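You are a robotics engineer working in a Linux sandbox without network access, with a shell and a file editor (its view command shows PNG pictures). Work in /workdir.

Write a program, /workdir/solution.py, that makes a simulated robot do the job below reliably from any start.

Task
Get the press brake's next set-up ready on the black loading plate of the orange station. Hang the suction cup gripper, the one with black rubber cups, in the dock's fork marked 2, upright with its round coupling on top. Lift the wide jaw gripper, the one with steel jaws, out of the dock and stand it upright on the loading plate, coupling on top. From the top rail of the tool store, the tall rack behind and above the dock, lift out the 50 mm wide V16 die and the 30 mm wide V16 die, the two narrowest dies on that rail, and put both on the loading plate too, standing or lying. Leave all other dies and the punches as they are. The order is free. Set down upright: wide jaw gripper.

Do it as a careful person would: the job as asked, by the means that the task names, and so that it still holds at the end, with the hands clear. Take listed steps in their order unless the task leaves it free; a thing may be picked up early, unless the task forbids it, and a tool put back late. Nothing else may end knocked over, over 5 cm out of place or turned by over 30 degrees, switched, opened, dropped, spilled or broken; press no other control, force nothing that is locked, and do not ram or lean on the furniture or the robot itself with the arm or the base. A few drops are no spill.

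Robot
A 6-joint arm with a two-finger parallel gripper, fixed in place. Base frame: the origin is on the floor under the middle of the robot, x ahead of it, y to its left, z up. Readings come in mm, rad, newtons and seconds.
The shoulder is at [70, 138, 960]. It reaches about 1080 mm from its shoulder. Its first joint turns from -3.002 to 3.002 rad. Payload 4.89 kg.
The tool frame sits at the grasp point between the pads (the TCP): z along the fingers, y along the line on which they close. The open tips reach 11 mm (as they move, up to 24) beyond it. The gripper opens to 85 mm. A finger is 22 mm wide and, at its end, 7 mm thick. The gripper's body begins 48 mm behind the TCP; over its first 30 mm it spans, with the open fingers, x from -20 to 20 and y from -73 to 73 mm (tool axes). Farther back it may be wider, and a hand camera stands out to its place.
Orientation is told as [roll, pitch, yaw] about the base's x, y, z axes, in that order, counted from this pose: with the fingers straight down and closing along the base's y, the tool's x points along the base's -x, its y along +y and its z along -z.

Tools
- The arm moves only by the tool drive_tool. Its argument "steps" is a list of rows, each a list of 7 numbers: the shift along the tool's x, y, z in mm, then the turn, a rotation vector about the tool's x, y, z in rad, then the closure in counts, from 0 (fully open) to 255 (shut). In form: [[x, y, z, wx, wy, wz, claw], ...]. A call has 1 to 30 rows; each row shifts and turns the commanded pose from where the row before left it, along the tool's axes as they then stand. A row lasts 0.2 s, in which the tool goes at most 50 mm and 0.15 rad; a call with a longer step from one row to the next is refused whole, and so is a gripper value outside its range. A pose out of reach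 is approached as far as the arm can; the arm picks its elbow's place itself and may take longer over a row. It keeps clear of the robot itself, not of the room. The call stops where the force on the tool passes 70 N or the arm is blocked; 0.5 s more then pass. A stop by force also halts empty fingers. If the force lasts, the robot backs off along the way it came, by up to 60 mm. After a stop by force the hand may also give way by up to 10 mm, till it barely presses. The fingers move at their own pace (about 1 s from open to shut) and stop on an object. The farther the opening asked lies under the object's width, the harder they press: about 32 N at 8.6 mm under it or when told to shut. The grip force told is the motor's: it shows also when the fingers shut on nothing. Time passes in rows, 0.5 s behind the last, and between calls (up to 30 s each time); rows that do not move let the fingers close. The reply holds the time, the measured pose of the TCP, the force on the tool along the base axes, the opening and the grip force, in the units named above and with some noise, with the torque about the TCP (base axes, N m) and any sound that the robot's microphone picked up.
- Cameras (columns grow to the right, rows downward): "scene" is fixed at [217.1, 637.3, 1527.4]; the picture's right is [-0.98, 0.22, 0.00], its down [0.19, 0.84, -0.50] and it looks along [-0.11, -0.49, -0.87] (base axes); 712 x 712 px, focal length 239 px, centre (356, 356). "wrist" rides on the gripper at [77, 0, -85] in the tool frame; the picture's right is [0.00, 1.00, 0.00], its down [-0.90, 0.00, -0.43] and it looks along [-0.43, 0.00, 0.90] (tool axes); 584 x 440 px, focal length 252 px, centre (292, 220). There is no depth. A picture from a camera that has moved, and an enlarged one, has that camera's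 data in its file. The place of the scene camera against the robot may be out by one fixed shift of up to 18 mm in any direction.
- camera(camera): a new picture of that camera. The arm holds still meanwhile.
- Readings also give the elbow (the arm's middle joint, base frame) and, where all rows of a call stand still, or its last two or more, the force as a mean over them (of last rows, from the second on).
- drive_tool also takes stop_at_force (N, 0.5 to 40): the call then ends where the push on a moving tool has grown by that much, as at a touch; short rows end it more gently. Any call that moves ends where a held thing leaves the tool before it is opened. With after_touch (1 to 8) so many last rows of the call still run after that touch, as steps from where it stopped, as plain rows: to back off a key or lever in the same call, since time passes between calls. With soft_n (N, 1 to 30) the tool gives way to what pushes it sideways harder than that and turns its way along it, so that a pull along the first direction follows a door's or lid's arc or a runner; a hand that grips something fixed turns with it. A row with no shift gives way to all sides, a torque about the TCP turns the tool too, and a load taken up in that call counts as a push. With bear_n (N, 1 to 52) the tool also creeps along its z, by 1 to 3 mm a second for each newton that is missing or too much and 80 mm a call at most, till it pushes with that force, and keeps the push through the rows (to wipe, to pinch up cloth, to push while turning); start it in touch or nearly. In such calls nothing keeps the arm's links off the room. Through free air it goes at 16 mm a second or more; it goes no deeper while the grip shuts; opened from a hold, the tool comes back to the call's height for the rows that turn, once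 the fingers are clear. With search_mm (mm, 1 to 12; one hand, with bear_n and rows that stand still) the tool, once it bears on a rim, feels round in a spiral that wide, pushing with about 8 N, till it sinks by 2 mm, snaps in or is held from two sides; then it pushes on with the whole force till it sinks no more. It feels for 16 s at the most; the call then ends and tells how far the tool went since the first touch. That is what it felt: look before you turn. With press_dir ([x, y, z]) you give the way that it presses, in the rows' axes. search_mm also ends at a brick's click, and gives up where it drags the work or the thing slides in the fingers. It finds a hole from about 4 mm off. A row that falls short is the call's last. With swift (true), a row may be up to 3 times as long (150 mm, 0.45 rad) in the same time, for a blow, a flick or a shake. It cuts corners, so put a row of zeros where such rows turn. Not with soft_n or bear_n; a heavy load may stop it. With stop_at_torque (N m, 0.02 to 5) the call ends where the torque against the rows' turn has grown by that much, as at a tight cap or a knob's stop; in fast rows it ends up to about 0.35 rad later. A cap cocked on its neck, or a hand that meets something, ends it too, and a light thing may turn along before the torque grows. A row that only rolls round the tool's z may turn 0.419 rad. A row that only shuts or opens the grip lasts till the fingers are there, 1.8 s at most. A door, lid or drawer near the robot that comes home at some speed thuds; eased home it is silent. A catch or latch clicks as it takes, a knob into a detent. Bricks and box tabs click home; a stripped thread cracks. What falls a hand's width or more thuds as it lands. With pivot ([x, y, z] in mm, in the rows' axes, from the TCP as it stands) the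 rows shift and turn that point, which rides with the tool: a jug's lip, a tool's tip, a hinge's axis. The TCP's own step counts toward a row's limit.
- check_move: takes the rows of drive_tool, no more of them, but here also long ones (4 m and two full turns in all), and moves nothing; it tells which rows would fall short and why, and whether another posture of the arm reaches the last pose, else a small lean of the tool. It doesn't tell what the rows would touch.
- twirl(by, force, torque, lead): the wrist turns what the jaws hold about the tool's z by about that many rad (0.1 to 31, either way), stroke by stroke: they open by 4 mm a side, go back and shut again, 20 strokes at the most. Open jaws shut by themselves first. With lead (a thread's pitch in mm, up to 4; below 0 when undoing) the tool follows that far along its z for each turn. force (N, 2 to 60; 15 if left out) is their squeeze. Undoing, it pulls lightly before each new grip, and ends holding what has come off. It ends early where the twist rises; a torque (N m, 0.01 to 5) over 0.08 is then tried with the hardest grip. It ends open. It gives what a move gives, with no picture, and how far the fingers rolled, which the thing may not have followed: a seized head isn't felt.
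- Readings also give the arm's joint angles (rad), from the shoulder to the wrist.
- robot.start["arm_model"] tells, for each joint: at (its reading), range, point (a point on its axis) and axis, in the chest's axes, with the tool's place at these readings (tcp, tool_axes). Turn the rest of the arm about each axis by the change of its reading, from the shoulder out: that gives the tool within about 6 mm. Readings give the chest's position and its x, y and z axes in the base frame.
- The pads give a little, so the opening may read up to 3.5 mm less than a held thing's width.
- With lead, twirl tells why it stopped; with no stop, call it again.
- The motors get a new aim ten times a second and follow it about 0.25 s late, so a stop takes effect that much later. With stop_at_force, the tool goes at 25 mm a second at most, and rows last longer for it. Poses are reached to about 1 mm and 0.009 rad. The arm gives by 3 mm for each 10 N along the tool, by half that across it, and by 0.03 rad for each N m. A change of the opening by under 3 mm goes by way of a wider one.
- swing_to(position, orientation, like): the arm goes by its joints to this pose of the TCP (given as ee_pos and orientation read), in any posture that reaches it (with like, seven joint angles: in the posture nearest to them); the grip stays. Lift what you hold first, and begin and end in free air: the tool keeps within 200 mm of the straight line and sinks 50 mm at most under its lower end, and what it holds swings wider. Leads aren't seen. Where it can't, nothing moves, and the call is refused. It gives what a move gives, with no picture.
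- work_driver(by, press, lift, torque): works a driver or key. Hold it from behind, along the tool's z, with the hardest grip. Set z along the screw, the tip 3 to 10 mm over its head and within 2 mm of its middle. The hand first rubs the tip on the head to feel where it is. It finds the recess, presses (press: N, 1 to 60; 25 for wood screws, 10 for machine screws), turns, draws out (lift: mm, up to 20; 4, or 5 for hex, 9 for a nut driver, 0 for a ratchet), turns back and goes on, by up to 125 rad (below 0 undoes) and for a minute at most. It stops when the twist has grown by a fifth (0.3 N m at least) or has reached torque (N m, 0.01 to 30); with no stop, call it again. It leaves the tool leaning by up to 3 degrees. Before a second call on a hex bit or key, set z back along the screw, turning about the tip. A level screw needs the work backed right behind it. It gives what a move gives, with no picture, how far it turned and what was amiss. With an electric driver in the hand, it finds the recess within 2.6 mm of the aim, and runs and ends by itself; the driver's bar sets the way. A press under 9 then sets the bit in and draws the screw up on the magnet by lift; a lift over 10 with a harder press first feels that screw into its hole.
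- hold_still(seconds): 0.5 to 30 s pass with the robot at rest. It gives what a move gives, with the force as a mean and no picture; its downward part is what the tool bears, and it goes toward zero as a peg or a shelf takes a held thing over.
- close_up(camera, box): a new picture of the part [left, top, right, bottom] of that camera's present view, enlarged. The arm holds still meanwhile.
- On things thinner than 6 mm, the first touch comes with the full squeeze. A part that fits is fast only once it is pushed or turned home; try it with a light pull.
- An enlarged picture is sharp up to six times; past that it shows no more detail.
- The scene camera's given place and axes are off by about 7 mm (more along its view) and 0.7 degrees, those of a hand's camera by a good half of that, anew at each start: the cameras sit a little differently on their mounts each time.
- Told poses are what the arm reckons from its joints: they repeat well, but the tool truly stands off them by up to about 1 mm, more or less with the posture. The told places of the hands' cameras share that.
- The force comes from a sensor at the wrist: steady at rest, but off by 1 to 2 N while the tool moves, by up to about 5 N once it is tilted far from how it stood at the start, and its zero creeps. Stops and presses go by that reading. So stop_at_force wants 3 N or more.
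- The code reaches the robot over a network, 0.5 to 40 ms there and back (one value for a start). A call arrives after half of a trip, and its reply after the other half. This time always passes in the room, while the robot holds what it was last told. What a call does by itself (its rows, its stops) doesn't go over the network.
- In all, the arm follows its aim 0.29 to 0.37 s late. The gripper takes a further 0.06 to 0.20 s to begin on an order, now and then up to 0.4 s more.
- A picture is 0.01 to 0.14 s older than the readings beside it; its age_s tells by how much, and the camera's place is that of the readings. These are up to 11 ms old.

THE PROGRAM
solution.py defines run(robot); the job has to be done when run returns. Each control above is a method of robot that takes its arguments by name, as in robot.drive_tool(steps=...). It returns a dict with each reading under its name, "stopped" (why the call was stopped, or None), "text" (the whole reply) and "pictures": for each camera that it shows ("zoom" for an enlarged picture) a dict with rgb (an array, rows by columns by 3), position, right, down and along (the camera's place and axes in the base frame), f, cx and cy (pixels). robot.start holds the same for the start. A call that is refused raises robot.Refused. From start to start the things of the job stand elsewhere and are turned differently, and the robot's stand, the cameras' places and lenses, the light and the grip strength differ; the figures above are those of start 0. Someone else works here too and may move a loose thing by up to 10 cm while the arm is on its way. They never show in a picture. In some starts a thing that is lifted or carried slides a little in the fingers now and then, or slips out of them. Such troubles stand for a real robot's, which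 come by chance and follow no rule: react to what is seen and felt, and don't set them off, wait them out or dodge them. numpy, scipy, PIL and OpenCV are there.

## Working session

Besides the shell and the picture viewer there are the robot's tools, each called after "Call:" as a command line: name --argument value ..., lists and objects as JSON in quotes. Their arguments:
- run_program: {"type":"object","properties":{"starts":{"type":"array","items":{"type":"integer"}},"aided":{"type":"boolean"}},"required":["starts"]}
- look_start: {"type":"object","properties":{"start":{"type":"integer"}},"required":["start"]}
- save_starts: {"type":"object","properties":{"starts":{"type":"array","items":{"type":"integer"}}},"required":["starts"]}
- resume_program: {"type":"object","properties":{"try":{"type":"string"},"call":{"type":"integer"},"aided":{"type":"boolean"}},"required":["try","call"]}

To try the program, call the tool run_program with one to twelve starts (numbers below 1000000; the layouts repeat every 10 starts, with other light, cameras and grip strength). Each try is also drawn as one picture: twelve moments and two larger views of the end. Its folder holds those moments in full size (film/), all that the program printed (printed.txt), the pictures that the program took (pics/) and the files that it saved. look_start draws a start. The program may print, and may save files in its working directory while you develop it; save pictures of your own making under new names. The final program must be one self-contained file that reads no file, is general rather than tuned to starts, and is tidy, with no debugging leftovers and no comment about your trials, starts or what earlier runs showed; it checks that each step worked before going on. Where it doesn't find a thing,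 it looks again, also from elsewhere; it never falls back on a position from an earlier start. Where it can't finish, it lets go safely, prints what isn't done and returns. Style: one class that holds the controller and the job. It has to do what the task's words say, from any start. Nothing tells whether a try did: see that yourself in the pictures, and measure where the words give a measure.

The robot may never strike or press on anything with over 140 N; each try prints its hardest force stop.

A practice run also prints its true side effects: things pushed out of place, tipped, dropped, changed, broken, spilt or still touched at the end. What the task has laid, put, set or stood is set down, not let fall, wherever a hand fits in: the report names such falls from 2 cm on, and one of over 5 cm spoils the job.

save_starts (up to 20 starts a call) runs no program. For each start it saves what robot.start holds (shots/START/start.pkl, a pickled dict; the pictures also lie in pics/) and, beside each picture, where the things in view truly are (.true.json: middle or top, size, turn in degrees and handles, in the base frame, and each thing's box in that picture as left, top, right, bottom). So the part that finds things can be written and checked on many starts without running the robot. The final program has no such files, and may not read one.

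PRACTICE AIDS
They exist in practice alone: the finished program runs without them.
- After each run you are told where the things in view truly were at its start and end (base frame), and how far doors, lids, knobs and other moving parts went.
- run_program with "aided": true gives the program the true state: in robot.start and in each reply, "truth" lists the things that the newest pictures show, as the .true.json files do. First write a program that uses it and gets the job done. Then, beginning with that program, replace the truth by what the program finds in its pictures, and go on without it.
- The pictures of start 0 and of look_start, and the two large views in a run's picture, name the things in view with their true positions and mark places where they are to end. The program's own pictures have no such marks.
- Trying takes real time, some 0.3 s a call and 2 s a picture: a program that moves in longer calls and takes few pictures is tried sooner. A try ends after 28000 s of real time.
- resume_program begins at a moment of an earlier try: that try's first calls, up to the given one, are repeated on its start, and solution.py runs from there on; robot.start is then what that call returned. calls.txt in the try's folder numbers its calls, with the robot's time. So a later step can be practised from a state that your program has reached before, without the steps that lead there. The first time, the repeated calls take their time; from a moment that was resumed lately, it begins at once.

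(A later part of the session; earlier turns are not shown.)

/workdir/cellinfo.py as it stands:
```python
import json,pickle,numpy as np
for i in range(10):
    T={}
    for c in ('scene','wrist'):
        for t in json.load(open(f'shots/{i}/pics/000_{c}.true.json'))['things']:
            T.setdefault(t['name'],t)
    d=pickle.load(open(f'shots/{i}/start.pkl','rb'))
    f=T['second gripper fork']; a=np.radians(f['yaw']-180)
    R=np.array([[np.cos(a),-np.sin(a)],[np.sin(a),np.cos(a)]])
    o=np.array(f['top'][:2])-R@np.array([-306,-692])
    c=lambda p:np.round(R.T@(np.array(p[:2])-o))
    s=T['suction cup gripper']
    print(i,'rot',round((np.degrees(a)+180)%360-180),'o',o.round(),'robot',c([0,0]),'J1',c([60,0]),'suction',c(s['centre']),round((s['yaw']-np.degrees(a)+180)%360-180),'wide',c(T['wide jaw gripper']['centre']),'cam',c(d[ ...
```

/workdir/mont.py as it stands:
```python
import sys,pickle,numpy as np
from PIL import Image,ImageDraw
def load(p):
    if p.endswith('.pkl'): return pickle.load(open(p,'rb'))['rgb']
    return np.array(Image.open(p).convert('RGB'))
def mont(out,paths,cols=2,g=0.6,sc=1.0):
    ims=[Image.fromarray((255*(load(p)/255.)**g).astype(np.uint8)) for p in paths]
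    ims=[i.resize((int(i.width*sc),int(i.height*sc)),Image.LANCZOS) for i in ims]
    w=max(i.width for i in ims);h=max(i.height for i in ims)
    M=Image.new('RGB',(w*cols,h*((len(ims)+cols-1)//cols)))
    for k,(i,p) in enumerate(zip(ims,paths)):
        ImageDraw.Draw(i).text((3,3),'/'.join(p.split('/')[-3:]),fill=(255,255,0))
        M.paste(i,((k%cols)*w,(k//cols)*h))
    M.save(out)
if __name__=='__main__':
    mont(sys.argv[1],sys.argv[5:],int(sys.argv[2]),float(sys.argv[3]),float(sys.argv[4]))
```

Call:
run_program --starts '[2]' --aided true

```text
start 2: the program ran to its end; ended at 29 s after 45 calls; force stops 0; side effects: none; picture: runs/004_start2/film.png
truly, at the start (base frame, mm): suction cup gripper middle [725.0, 314.0, 867.0], turned -163.0 degrees; second gripper fork top [394.0, -432.0, 668.0], turned 180.0 degrees; wide jaw gripper middle [545.0, -432.0, 735.0], turned -180.0 degrees; black loading plate top [700.0, 260.0, 800.0], turned 180.0 degrees; vee-sixteen die middle [345.0, -780.0, 1415.0], turned 180.0 degrees; vee-sixteen die middle [284.0, -780.0, 1415.0], turned 180.0 degrees; tool lift middle [57.0, -687.0, 1129.0], slid to -0.0 (shut 0.0, open 420.0); vee-twenty die middle [346.0, -780.0, 1151.0], turned 180.0 degrees; vee-twenty die middle [207.0, -780.0, 1151.0], turned 180.0 degrees; vee-twenty die middle [423.0, -780.0, 1151.0], turned 180.0 degrees; vee-twenty die middle [426.0, -780.0, 892.0], turned 180.0 degrees; vee-twenty die middle [147.0, -780.0, 892.0], turned 180.0 degrees; vee-sixteen die middle [139.0, -780.0, 1151.0], turned 180.0 degrees; vee-twenty die middle [526.0, -780.0, 1151.0], turned 180.0 degrees
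truly, at the end (base frame, mm): suction cup gripper middle [725.0, 314.0, 867.0], turned -163.0 degrees; second gripper fork top [394.0, -432.0, 668.0], turned 180.0 degrees; wide jaw gripper middle [545.0, -432.0, 735.0], turned -180.0 degrees; black loading plate top [700.0, 260.0, 800.0], turned 180.0 degrees; vee-sixteen die middle [345.0, -780.0, 1415.0], turned 180.0 degrees; vee-sixteen die middle [284.0, -780.0, 1415.0], turned 180.0 degrees; gooseneck punch middle [137.0, -769.0, 1415.0], turned 180.0 degrees; vee-sixteen die middle [422.0, -780.0, 1415.0], turned 180.0 degrees; vee-sixteen die middle [525.0, -780.0, 1415.0], turned 180.0 degrees; vee-twenty die middle [230.0, -780.0, 1151.0], turned 180.0 degrees; vee-twenty die middle [207.0, -780.0, 1151.0], turned 180.0 degrees; vee-twenty die middle [255.0, -780.0, 1151.0], turned 180.0 degrees; vee-twenty die middle [285.0, -780.0, 1151.0], turned 180.0 degrees; vee-sixteen die middle [139.0, -780.0, 1151.0], turned 180.0 degrees; vee-twenty die middle [310.0, -780.0, 1151.0], turned 180.0 degrees; vee-twenty die middle [346.0, -780.0, 1151.0], turned 180.0 degrees
truly, parts that move: tool lift slides from 0 (shut) to 420 (open) mm: -0 at the start, -0 to -0 on the way, -0 at the end; thickness feeler arm turns from 0 (shut) to 40 (open) degrees: -0 at the start, -0 to -0 on the way, -0 at the end
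.6 304.6 -94.3 [-0.      0.4319 -0.9019] [-0.      0.4319 -0.9019]
move-> [  19.5 -129.6  900.1] err [-0.5  0.4  0.1] [ 0.005 -0.006  0.003] q [-0.194, 0.529, 0.0, 1.597, 2.007, 1.049, -1.801] F [-1.4, 0.2, 1.2] T [-0.09, -0.21, -0.13] w 85.1 0.1 t 13.3 None []
zoom b7 [206, 239, 366, 399] (440, 584, 3) 691.8 308.5 -52.2 [-0.0061  0.8304 -0.5572] [-0.0062  0.8304 -0.5572]
move-> [ -69.9 -109.8  900.5] err [0.1 0.2 0.5] [-0.004  0.006 -0.006] q [-0.209, 0.291, 0.0, 2.087, 2.553, 0.997, -1.258] F [-1.8, -0.2, 1.2] T [0.0, -0.2, -0.14] w 85.1 0.1 t 15.0 None []
zoom b9 [202, 229, 362, 389] (440, 584, 3) 691.8 319.5 -24.8 [ 0.3898  0.7697 -0.5057] [ 0.3902  0.7695 -0.5056]
move-> [ -69.5 -159.3 1049. ] err [ 0.5  0.7 -1. ] [-0.002 -0.004  0.005] q [-0.058, 0.194, 0.0, 1.599, 1.789, 1.573, -0.063] F [-0.4, -0.2, 0.2] T [0.02, -0.02, -0.01] w 85.1 0.2 t 17.6 None []
zoom s1 [360, 228, 480, 348] (712, 712, 3) 1737.0 -23.7 759.5 [ 0.4224 -0.5725 -0.7027] [ 0.4224 -0.5725 -0.7027]
move-> [-299.3 -620.8 1149.4] err [ 0.7 -0.8 -0.6] [ 0.002 -0.005  0.003] q [-1.089, -0.031, 0.0, 1.585, 1.55, 1.567, 0.478] F [-0.2, 0.1, 0.1] T [0.01, 0.0, -0.02] w 85.1 0.0 t 20.9 None []
move-> [-380.  -797.8 1400.5] err [0.  2.2 0.5] [ 0.002 -0.     0.   ] q [-1.199, -0.03, 0.0, 1.819, 3.362, 1.941, 0.0] F [0.6, -2.0, 1.6] T [0.22, 0.05, -0.08] w 85.1 0.0 t 23.9 None []
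zoom s3 [628, 48, 712, 168] (712, 712, 3) 1737.0 -1400.3 1827.5 [ 0.4224 -0.5725 -0.7027] [ 0.4224 -0.5725 -0.7027]
move-> [-380.3 -920.1 1451.3] err [-0.3 -0.1  1.3] [ 0.002 -0.     0.   ] q [-1.292, 0.195, 0.0, 1.442, 3.21, 1.85, 0.0] F [0.4, -1.9, 1.3] T [0.17, 0.08, -0.05] w 85.1 0.0 t 25.5 None []
zoom c2 [158, 45, 398, 285] (440, 584, 3) 461.2 317.7 320.8 [ 0.0014 -0.9014  0.433 ] [ 0.0013 -0.9017  0.4325]
move-> [-480.2 -929.8 1440. ] err [-0.2  0.2  0. ] [-0.009  0.    -0.   ] q [-1.887, 0.26, 0.0, 1.389, 3.22, 0.368, -0.002] F [-1.2, -3.8, 2.3] T [0.23, 0.28, 0.53] w 85.1 0.0 t 27.7 None []
zoom c4 [112, 70, 332, 290] (440, 584, 3) 503.1 432.0 300.0 [ 0.7011 -0.569   0.4299] [ 0.7009 -0.5693  0.4298]
move-> [-479.4 -939.5 1499.9] err [ 0.6  0.5 -0.1] [0.01  0.006 0.004] q [-1.878, 0.215, 0.0, 1.182, 2.566, 0.387, -0.377] F [-1.3, -3.6, 1.8] T [0.25, 0.17, 0.53] w 85.1 0.0 t 28.9 None []
zoom c6 [181, 163, 281, 263] (440, 584, 3) 1106.9 560.4 250.8 [ 0.7515 -0.5914  0.2923] [ 0.7519 -0.591   0.2922]
zoom c7 [166, 0, 266, 54] (440, 584, 3) 1469.1 735.8 1284.8 [ 0.7511 -0.5917  0.2927] [ 0.7513 -0.5916  0.2925]
```

```bash
cd /workdir; r=runs/004_start2; python3 mont.py v/m1.png 2 0.6 1.25 $r/b{0,3,5,7,8,9}.pkl;  python3 mont.py v/m2.png 2 0.5 1.25 $r/c{0,1,3,4,5,6}.pkl; python3 mont.py v/m3.png 2 0.5 1 $r/s{1,3}.pkl
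```

```text
(no output)
```

View /workdir/v/m1.png

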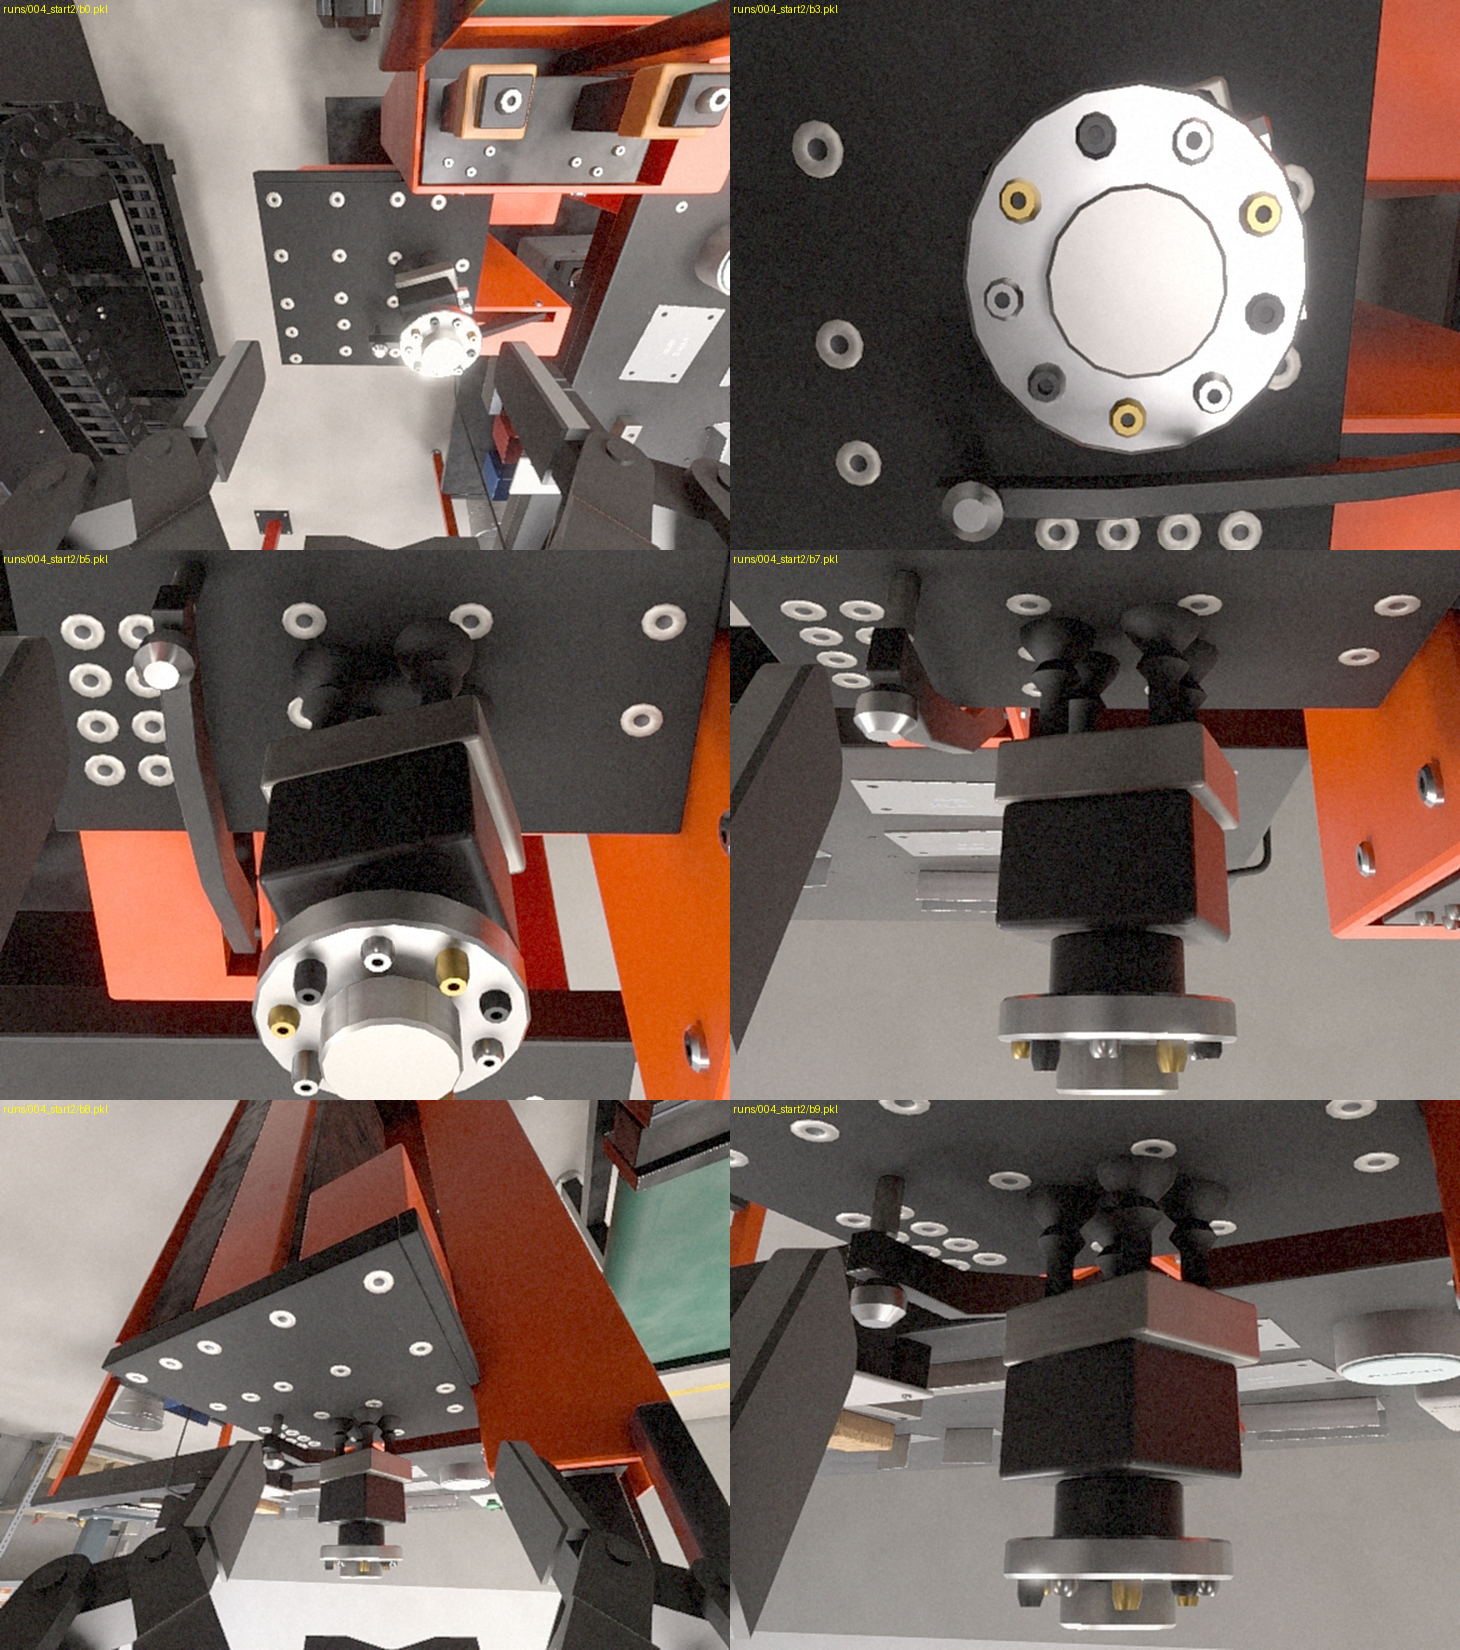

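View /workdir/v/m2.png

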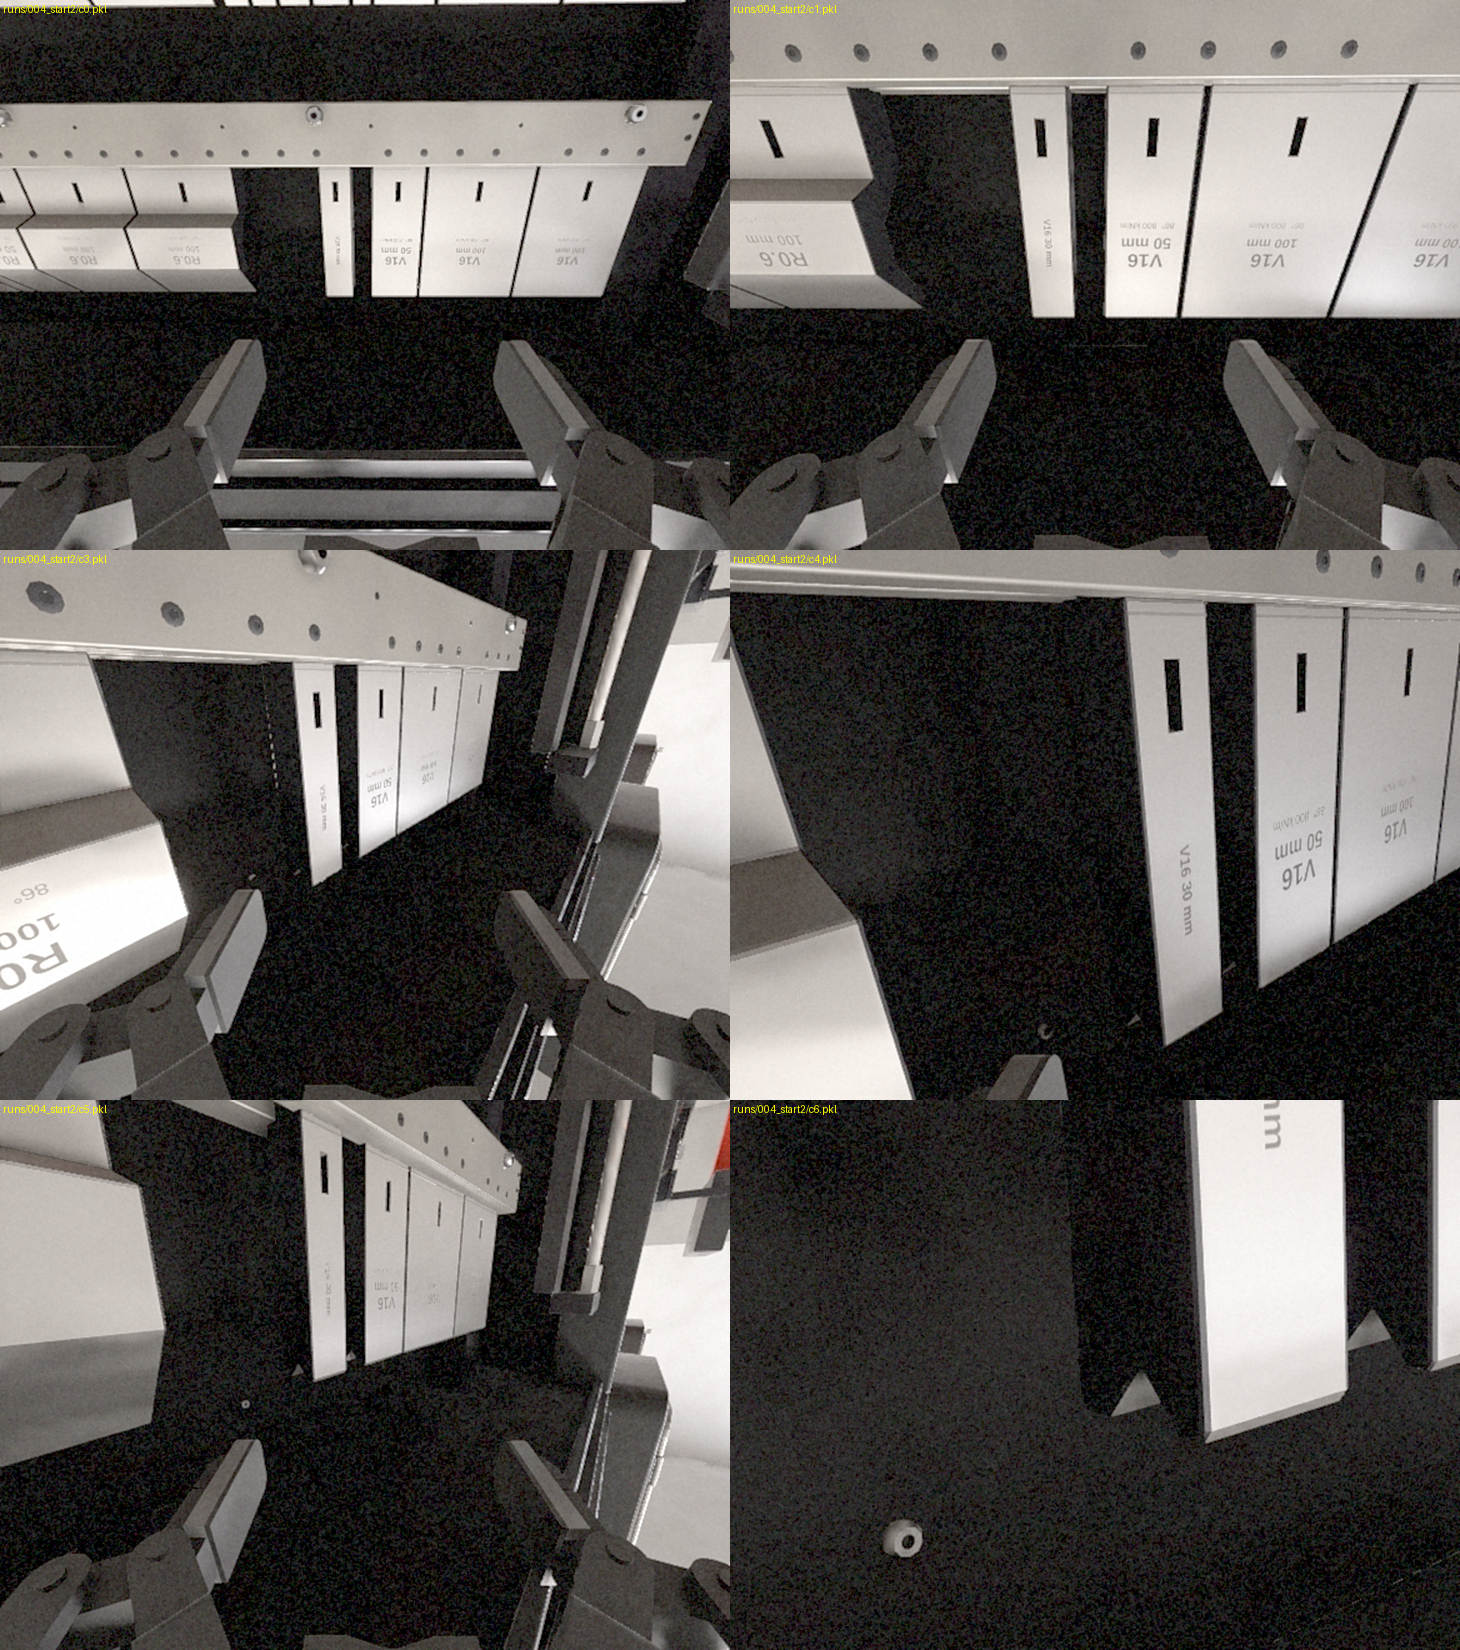

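View /workdir/v/m3.png

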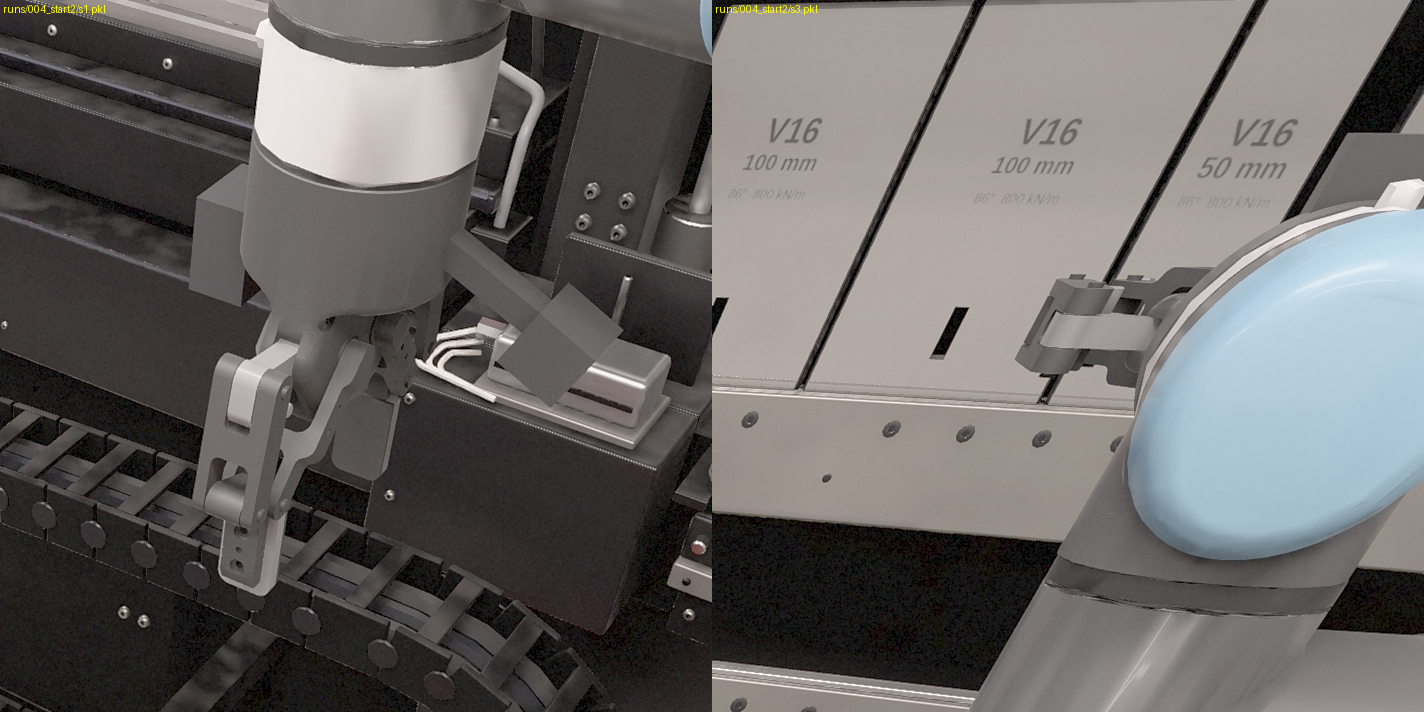

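```bash
cd /workdir; cat > geo.py <<'E'
import pickle,json,numpy as np,cv2
from PIL import Image,ImageDraw
from scipy.spatial.transform import Rotation as Rot
def Rz(a): return Rot.from_rotvec([0,0,a]).as_matrix()
def cellof(i):
    T={t['name']:t for t in json.load(open(f'/workdir/shots/{i}/pics/000_scene.true.json'))['things']}
    f=T['second gripper fork']; C=Rz(np.radians(f['yaw']-180))
    return np.array([*f['top'][:2],0.])-C@np.array([-306,-692,0.]),C
class Cam:
    def __init__(s,d,o=None,C=None):
        if isinstance(d,str): d=pickle.load(open(d,'rb'))
        o=d['o'] if o is None else o; C=d['C'] if C is None else C
        s.p=C.T@(np.array(d['position'])-o); s.A=C.T@np.column_stack([d['right'],d['down'],d['along']])
        s.f,s.cx,s.cy=d['f'],d['cx'],d['cy']; s.rgb=d['rgb']; s.d=d
    def proj(s,P):
        q=(np.asarray(P,float)-s.p)@s.A
        return np.stack([s.cx+s.f*q[...,0]/q[...,2],s.cy+s.f*q[...,1]/q[...,2]],-1),q[...,2]
    def ray(s,u,v): 
        r=s.A@np.array([(u-s.cx)/s.f,(v-s.cy)/s.f,1]); return r/np.linalg.norm(r)
    def hit(s,u,v,ax,val):
        r=s.ray(u,v); return s.p+r*(val-s.p[ax])/r[ax]
    def rect(s,o,eu,ev,nu,nv):
        U,V=np.meshgrid(np.arange(nu),np.arange(nv))
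        P=np.array(o,float)+U[...,None]*np.array(eu,float)+V[...,None]*np.array(ev,float)
        uv,z=s.proj(P); uv[z<=0]=-10
        return cv2.remap(s.rgb,(uv[...,0]-.5).astype(np.float32),(uv[...,1]-.5).astype(np.float32),cv2.INTER_CUBIC)
def scene(i,c='scene'):
    return Cam(pickle.load(open(f'/workdir/shots/{i}/start.pkl','rb'))['pictures'][c],*cellof(i))
def tri(obs):
    A=np.zeros((3,3));b=np.zeros(3)
    for c,u,v in obs:
        r=c.ray(u,v);M=np.eye(3)-np.outer(r,r);A+=M;b+=M@c.p
    P=np.linalg.solve(A,b)
    return P.round(1),[np.round(c.proj(P)[0]-[u,v],1).tolist() for c,u,v in obs]
def gam(a,g=0.6): return (255*(a/255.)**g).astype(np.uint8)
def wire(c,boxes,sc=1,g=0.55):
    im=Image.fromarray(gam(c.rgb,g)); im=im.resize((int(im.width*sc),int(im.height*sc)),Image.LANCZOS); d=ImageDraw.Draw(im)
    cols=[(255,0,255),(0,255,0),(0,255,255),(255,255,0),(80,120,255),(255,80,80)]
    for k,(lo,hi) in enumerate(boxes):
        V=np.array([[(lo,hi)[(i>>a)&1][a] for a in range(3)] for i in range(8)],float)
        for i in range(8):
            for a in range(3):
                if not (i>>a)&1:
                    P=V[i]+np.linspace(0,1,40)[:,None]*(V[i|1<<a]-V[i]); uv,z=c.proj(P); uv=uv[z>20]*sc
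                    if len(uv)>1: d.line([tuple(x) for x in np.clip(uv,-5000,5000)],fill=cols[k%6])
    return im
def grid(im,o,sc,step=50,flipv=False):
    im=Image.fromarray(im); d=ImageDraw.Draw(im)
    for x in range(-3000,3000,step):
        u=(x-o[0])*sc
        if 0<=u<im.width: d.line([(u,0),(u,8)],fill=(0,255,0)); d.text((u+2,8),str(x),fill=(0,255,0))
        v=(o[1]-x)*sc
        if 0<=v<im.height: d.line([(0,v),(8,v)],fill=(0,255,0)); d.text((10,v-4),str(x),fill=(0,255,0))
        for y in range(-3000,3000,step):
            v=(o[1]-y)*sc
            if 0<=u<im.width and 0<=v<im.height: d.ellipse([u-1,v-1,u+1,v+1],fill=(0,255,0))
    return im
def sheet(ims,cols,out):
    w=max(i.width for i in ims);h=max(i.height for i in ims)
    M=Image.new('RGB',(w*cols,h*((len(ims)+cols-1)//cols)))
    for k,i in enumerate(ims): M.paste(i,((k%cols)*w,(k//cols)*h))
    M.save(out)
E
python3 -c "
from geo import *
r='runs/004_start2/'
cs=[Cam(r+n+'.pkl') for n in ['b0','b2','b4']]+[scene(3)]
sheet([grid(gam(c.rect([-200,180,800],[.5,0,0],[0,-.5,0],760,660)),(-200,180),2) for c in cs],2,'v/m1.png')
"
```

```text
(no output)
```

View /workdir/v/m1.png

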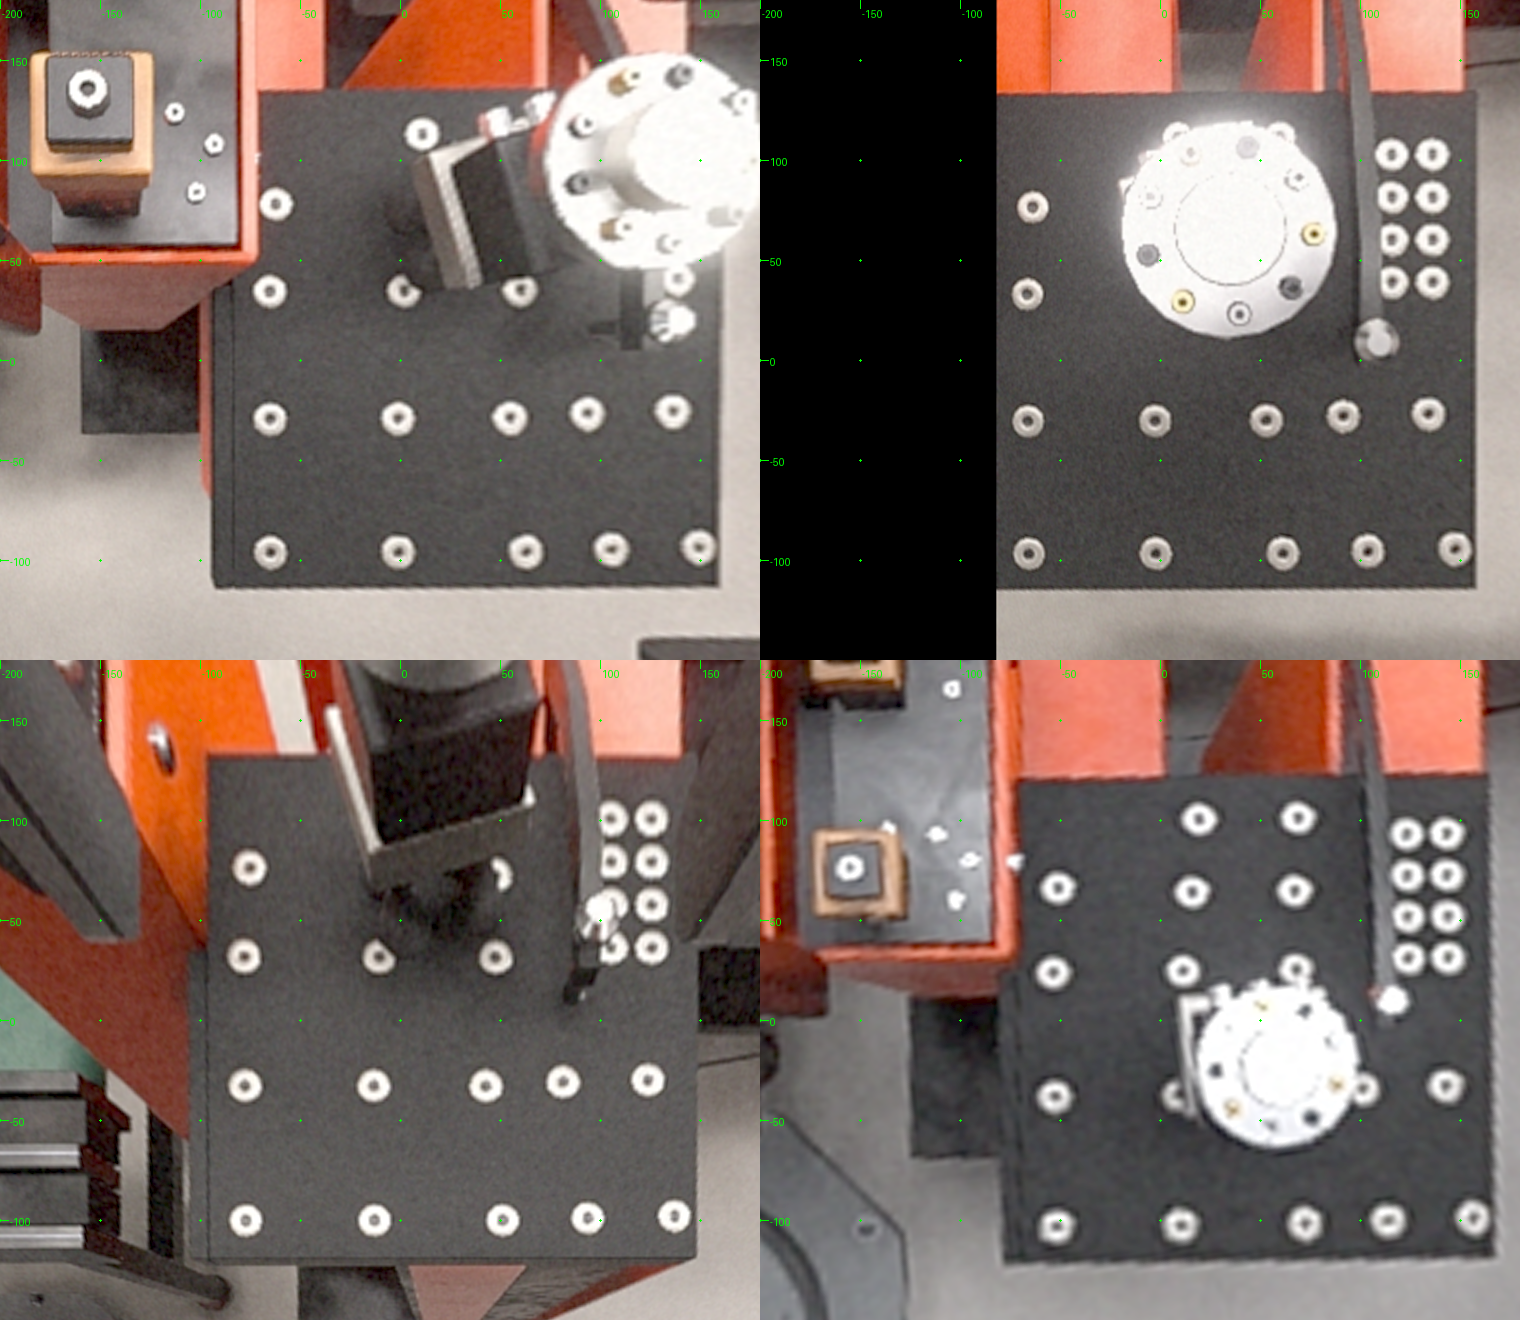

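Call:
save_starts --starts '[10,11,12,13,14,15,16,17,18,19,20,21,22,23,24,25,26,27,28,29]'

```text
shots/10: start.pkl, pics/000_scene.true.json, pics/000_wrist.true.json
shots/11: start.pkl, pics/000_scene.true.json, pics/000_wrist.true.json
shots/12: start.pkl, pics/000_scene.true.json, pics/000_wrist.true.json
shots/13: start.pkl, pics/000_scene.true.json, pics/000_wrist.true.json
shots/14: start.pkl, pics/000_scene.true.json, pics/000_wrist.true.json
shots/15: start.pkl, pics/000_scene.true.json, pics/000_wrist.true.json
shots/16: start.pkl, pics/000_scene.true.json, pics/000_wrist.true.json
shots/17: start.pkl, pics/000_scene.true.json, pics/000_wrist.true.json
shots/18: start.pkl, pics/000_scene.true.json, pics/000_wrist.true.json
shots/19: start.pkl, pics/000_scene.true.json, pics/000_wrist.true.json
shots/20: start.pkl, pics/000_scene.true.json, pics/000_wrist.true.json
shots/21: start.pkl, pics/000_scene.true.json, pics/000_wrist.true.json
shots/22: start.pkl, pics/000_scene.true.json, pics/000_wrist.true.json
shots/23: start.pkl, pics/000_scene.true.json, pics/000_wrist.true.json
shots/24: start.pkl, pics/000_scene.true.json, pics/000_wrist.true.json
shots/25: start.pkl, pics/000_scene.true.json, pics/000_wrist.true.json
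shots/26: start.pkl, pics/000_scene.true.json, pics/000_wrist.true.json
shots/27: start.pkl, pics/000_scene.true.json, pics/000_wrist.true.json
shots/28: start.pkl, pics/000_scene.true.json, pics/000_wrist.true.json
shots/29: start.pkl, pics/000_scene.true.json, pics/000_wrist.true.json
```

```bash
cd /workdir; sed -i 's/for i in range(10)/for i in range(30)/' cellinfo.py; python3 cellinfo.py | tail -20 | cut -c1-150; cat > boxes.py <<'E'
BOX=[([-95,-115,780],[155,133,800]),   # plate
([-230,35,300],[-95,290,900]),  # tower
([-240,-20,800],[-215,300,1050]),  # arch
([-1800,-70,600],[-260,560,750]),  # conveyor
]
E
python3 -c "
from geo import *; from boxes import *
sheet([wire(scene(i),BOX,1) for i in (1,2,4,5)],2,'v/m1.png')
"
```

```text
0 rot 45 o [170. 608.] robot [-550. -309.] J1 [-508. -352.] suction [ 52. -53.] 153 wide [-155. -691.] cam [ 54. -12.] 1527.4 tcp [-116. -598.] 1229.6
1 rot 0 o [550. 310.] robot [-550. -310.] J1 [-490. -310.] suction [ 71. -46.] 177 wide [-155. -692.] cam [-146.  173.] 1304.5 tcp [   4. -230.] 1071.
2 rot 0 o [700. 260.] robot [-700. -260.] J1 [-640. -260.] suction [25. 54.] -163 wide [-155. -692.] cam [-289.  375.] 1465.7 tcp [-396. -671.] 1027.8
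3 rot 45 o [ 99. 538.] robot [-450. -310.] J1 [-408. -353.] suction [ 26. -20.] -177 wide [-155. -693.] cam [-60.  -3.] 1526.9 tcp [  -4. -587.] 1229.
4 rot 45 o [276. 715.] robot [-701. -310.] J1 [-658. -353.] suction [-42.  86.] 176 wide [-156. -692.] cam [-204.  105.] 1459.7 tcp [ -93. -191.] 1055
5 rot -45 o [ 714. -276.] robot [-700. -309.] J1 [-657. -267.] suction [24. 50.] 168 wide [-155. -691.] cam [  32. -476.] 1302.2 tcp [-215. -359.] 111
6 rot 45 o [311. 679.] robot [-700. -260.] J1 [-657. -302.] suction [48. 59.] -65 wide [-155. -692.] cam [-993. -649.] 1381.8 tcp [-335. -596.] 1229.6
7 rot 45 o [240. 608.] robot [-599. -260.] J1 [-557. -302.] suction [-37. -42.] 50 wide [-155. -692.] cam [-894. -653.] 1379.5 tcp [-189. -567.] 1229.
8 rot 45 o [240. 608.] robot [-599. -260.] J1 [-557. -302.] suction [-10.  14.] -20 wide [-155. -692.] cam [130. -87.] 1528.0 tcp [-107. -487.] 1229.9
9 rot 45 o [170. 608.] robot [-550. -309.] J1 [-508. -352.] suction [ 7. 77.] 95 wide [-155. -691.] cam [ 54. -12.] 1527.9 tcp [ -46. -522.] 1229.2 [a
10 rot 45 o [170. 608.] robot [-550. -309.] J1 [-508. -352.] suction [ 52. -53.] 153 wide [-155. -691.] cam [-848. -701.] 1533.2 tcp [-116. -597.] 123
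11 rot 0 o [550. 310.] robot [-550. -310.] J1 [-490. -310.] suction [ 71. -46.] 177 wide [-155. -692.] cam [-144.  320.] 1307.8 tcp [ -19. -109.] 1035
12 rot 0 o [700. 260.] robot [-700. -260.] J1 [-640. -260.] suction [25. 54.] -163 wide [-155. -692.] cam [-295.  368.] 1310.2 tcp [-179. -206.] 1129.
13 rot 45 o [ 99. 538.] robot [-450. -310.] J1 [-408. -353.] suction [ 26. -20.] -177 wide [-155. -693.] cam [  54. -121.] 1526.1 tcp [  -4. -587.] 12
14 rot 45 o [276. 715.] robot [-701. -310.] J1 [-658. -353.] suction [-42.  86.] 176 wide [-156. -692.] cam [-91. -17.] 1460.7 tcp [-283. -739.] 1075.Traceback (most recent call last):
  File "/workdir/cellinfo.py", line 8, in <module>
    f=T['second gripper fork']; a=np.radians(f['yaw']-180)
      ~^^^^^^^^^^^^^^^^^^^^^^^
KeyError: 'second gripper fork'
```

View /workdir/v/m1.png

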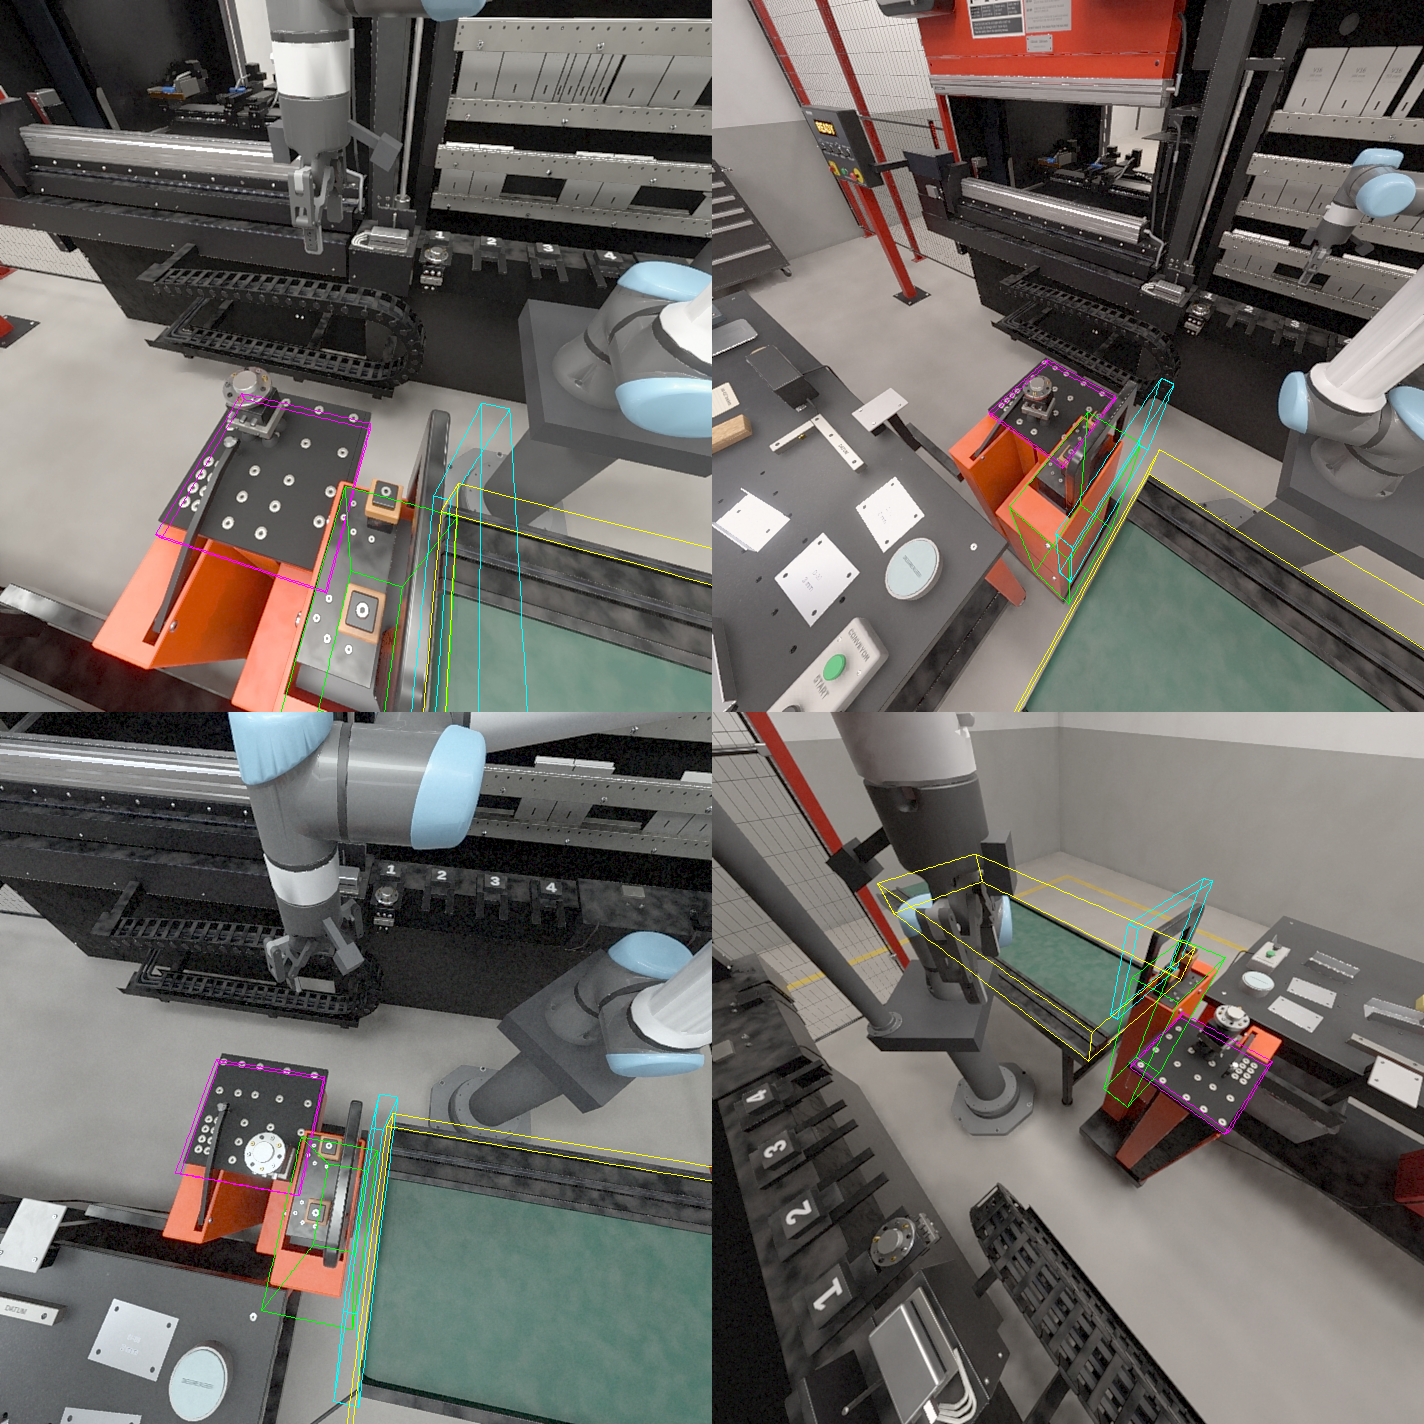

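```bash
cd /workdir; sed -i "s#shots/{i}/pics/000_scene.true.json#shots/{i%10}/pics/000_scene.true.json#" geo.py; python3 -c "
from geo import *
for i in range(10,30):
    d=pickle.load(open(f'shots/{i}/start.pkl','rb')); o,C=cellof(i); c=scene(i)
    print(i,'cam',c.p.round(),c.f,'tcp',(C.T@(d['ee_pos']-o)).round(),d['orientation'],d['joint angles'],d['chest position'][2],d['pictures']['wrist']['f'])
sheet([Image.fromarray(gam(scene(i).rgb)).resize((356,356),Image.LANCZOS) for i in range(10,30)],5,'v/m1.png')
"
```

```text
10 cam [-848. -701. 1533.] 350.9 tcp [-116. -597. 1230.] [0.0, -0.002, 0.0] [-0.068, -0.096, 0.0, 1.438, 1.344, 1.571, -0.068] 960.0 251.6
11 cam [-144.  320. 1308.] 335.9 tcp [ -19. -109. 1036.] [-0.003, -0.002, -0.002] [0.14, 0.04, 0.0, 1.808, 1.85, 1.574, 0.141] 960.1 251.6
12 cam [-295.  368. 1310.] 305.5 tcp [-179. -206. 1129.] [0.0, -0.001, -0.002] [-0.178, -0.113, 0.0, 1.714, 1.6, 1.569, -0.176] 960.0 251.6
13 cam [  54. -121. 1526.] 238.6 tcp [  -4. -587. 1229.] [0.002, 0.0, 0.0] [-0.033, -0.082, 0.0, 1.428, 1.346, 1.569, -0.031] 959.9 251.6
14 cam [ -91.  -17. 1461.] 238.6 tcp [-283. -739. 1075.] [0.0, -0.002, 0.0] [-0.265, 0.082, 0.0, 1.658, 1.742, 1.571, -0.265] 960.0 251.6
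15 cam [  33. -476. 1462.] 264.2 tcp [-284.   38. 1115.] [0.0, 0.0, 0.0] [-0.382, -0.065, 0.0, 1.705, 1.641, 1.571, -0.382] 960.0 251.6
16 cam [ -82.   32. 1528.] 238.6 tcp [-335. -597. 1230.] [0.0, 0.0, 0.0] [-0.267, -0.155, 0.0, 1.491, 1.335, 1.571, -0.267] 960.1 251.6
17 cam [-108.  149. 1529.] 238.6 tcp [-189. -567. 1230.] [-0.002, -0.002, 0.002] [-0.138, -0.117, 0.0, 1.457, 1.342, 1.573, -0.14] 960.1 251.6
18 cam [  10.   32. 1528.] 238.6 tcp [-107. -487. 1228.] [0.0, 0.002, 0.002] [0.117, -0.033, 0.0, 1.384, 1.347, 1.571, 0.117] 959.9 251.6
19 cam [  66.  -17. 1527.] 238.6 tcp [ -46. -521. 1230.] [0.0, 0.0, 0.0] [0.157, -0.021, 0.0, 1.37, 1.349, 1.571, 0.159] 959.9 251.6
20 cam [-846. -700. 1537.] 306.6 tcp [-117. -597. 1230.] [0.0, 0.0, 0.0] [-0.07, -0.094, 0.0, 1.436, 1.344, 1.571, -0.07] 960.1 251.6
21 cam [-145.  172. 1305.] 263.9 tcp [   7. -635. 1083.] [0.0, 0.0, 0.0] [-0.808, 0.213, 0.0, 1.487, 1.7, 1.571, -0.808] 959.9 251.6
22 cam [-289.  371. 1309.] 275.9 tcp [-199. -159. 1084.] [-0.002, 0.0, 0.002] [-0.073, -0.131, 0.0, 1.845, 1.714, 1.573, -0.075] 960.1 251.6
23 cam [  47.   97. 1531.] 238.6 tcp [  -4. -587. 1230.] [0.0, 0.0, 0.0] [-0.031, -0.082, 0.0, 1.426, 1.344, 1.571, -0.033] 959.9 251.6
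24 cam [ -82.  -18. 1461.] 239.0 tcp [-219. -644. 1077.] [0.0, 0.0, 0.0] [-0.058, 0.054, 0.0, 1.682, 1.738, 1.571, -0.058] 960.0 251.6
25 cam [  35. -478. 1300.] 248.6 tcp [ -98. -391. 1119.] [-0.002, 0.0, 0.0] [-1.239, 0.155, 0.0, 1.464, 1.621, 1.571, -1.239] 960.1 251.6
26 cam [-995. -651. 1379.] 334.8 tcp [-335. -597. 1230.] [0.0, -0.002, 0.0] [-0.267, -0.157, 0.0, 1.491, 1.335, 1.571, -0.265] 960.2 251.6
27 cam [-894. -652. 1379.] 349.0 tcp [-189. -567. 1230.] [0.0, 0.0, 0.0] [-0.138, -0.115, 0.0, 1.457, 1.34, 1.571, -0.138] 959.9 251.6
28 cam [-894. -653. 1381.] 298.2 tcp [-107. -487. 1229.] [0.0, 0.0, 0.0] [0.117, -0.035, 0.0, 1.382, 1.347, 1.571, 0.117] 959.9 251.6
29 cam [-158.   -3. 1528.] 238.6 tcp [ -47. -521. 1229.] [0.002, 0.0, 0.0] [0.155, -0.024, 0.0, 1.374, 1.349, 1.569, 0.155] 959.8 251.6
```

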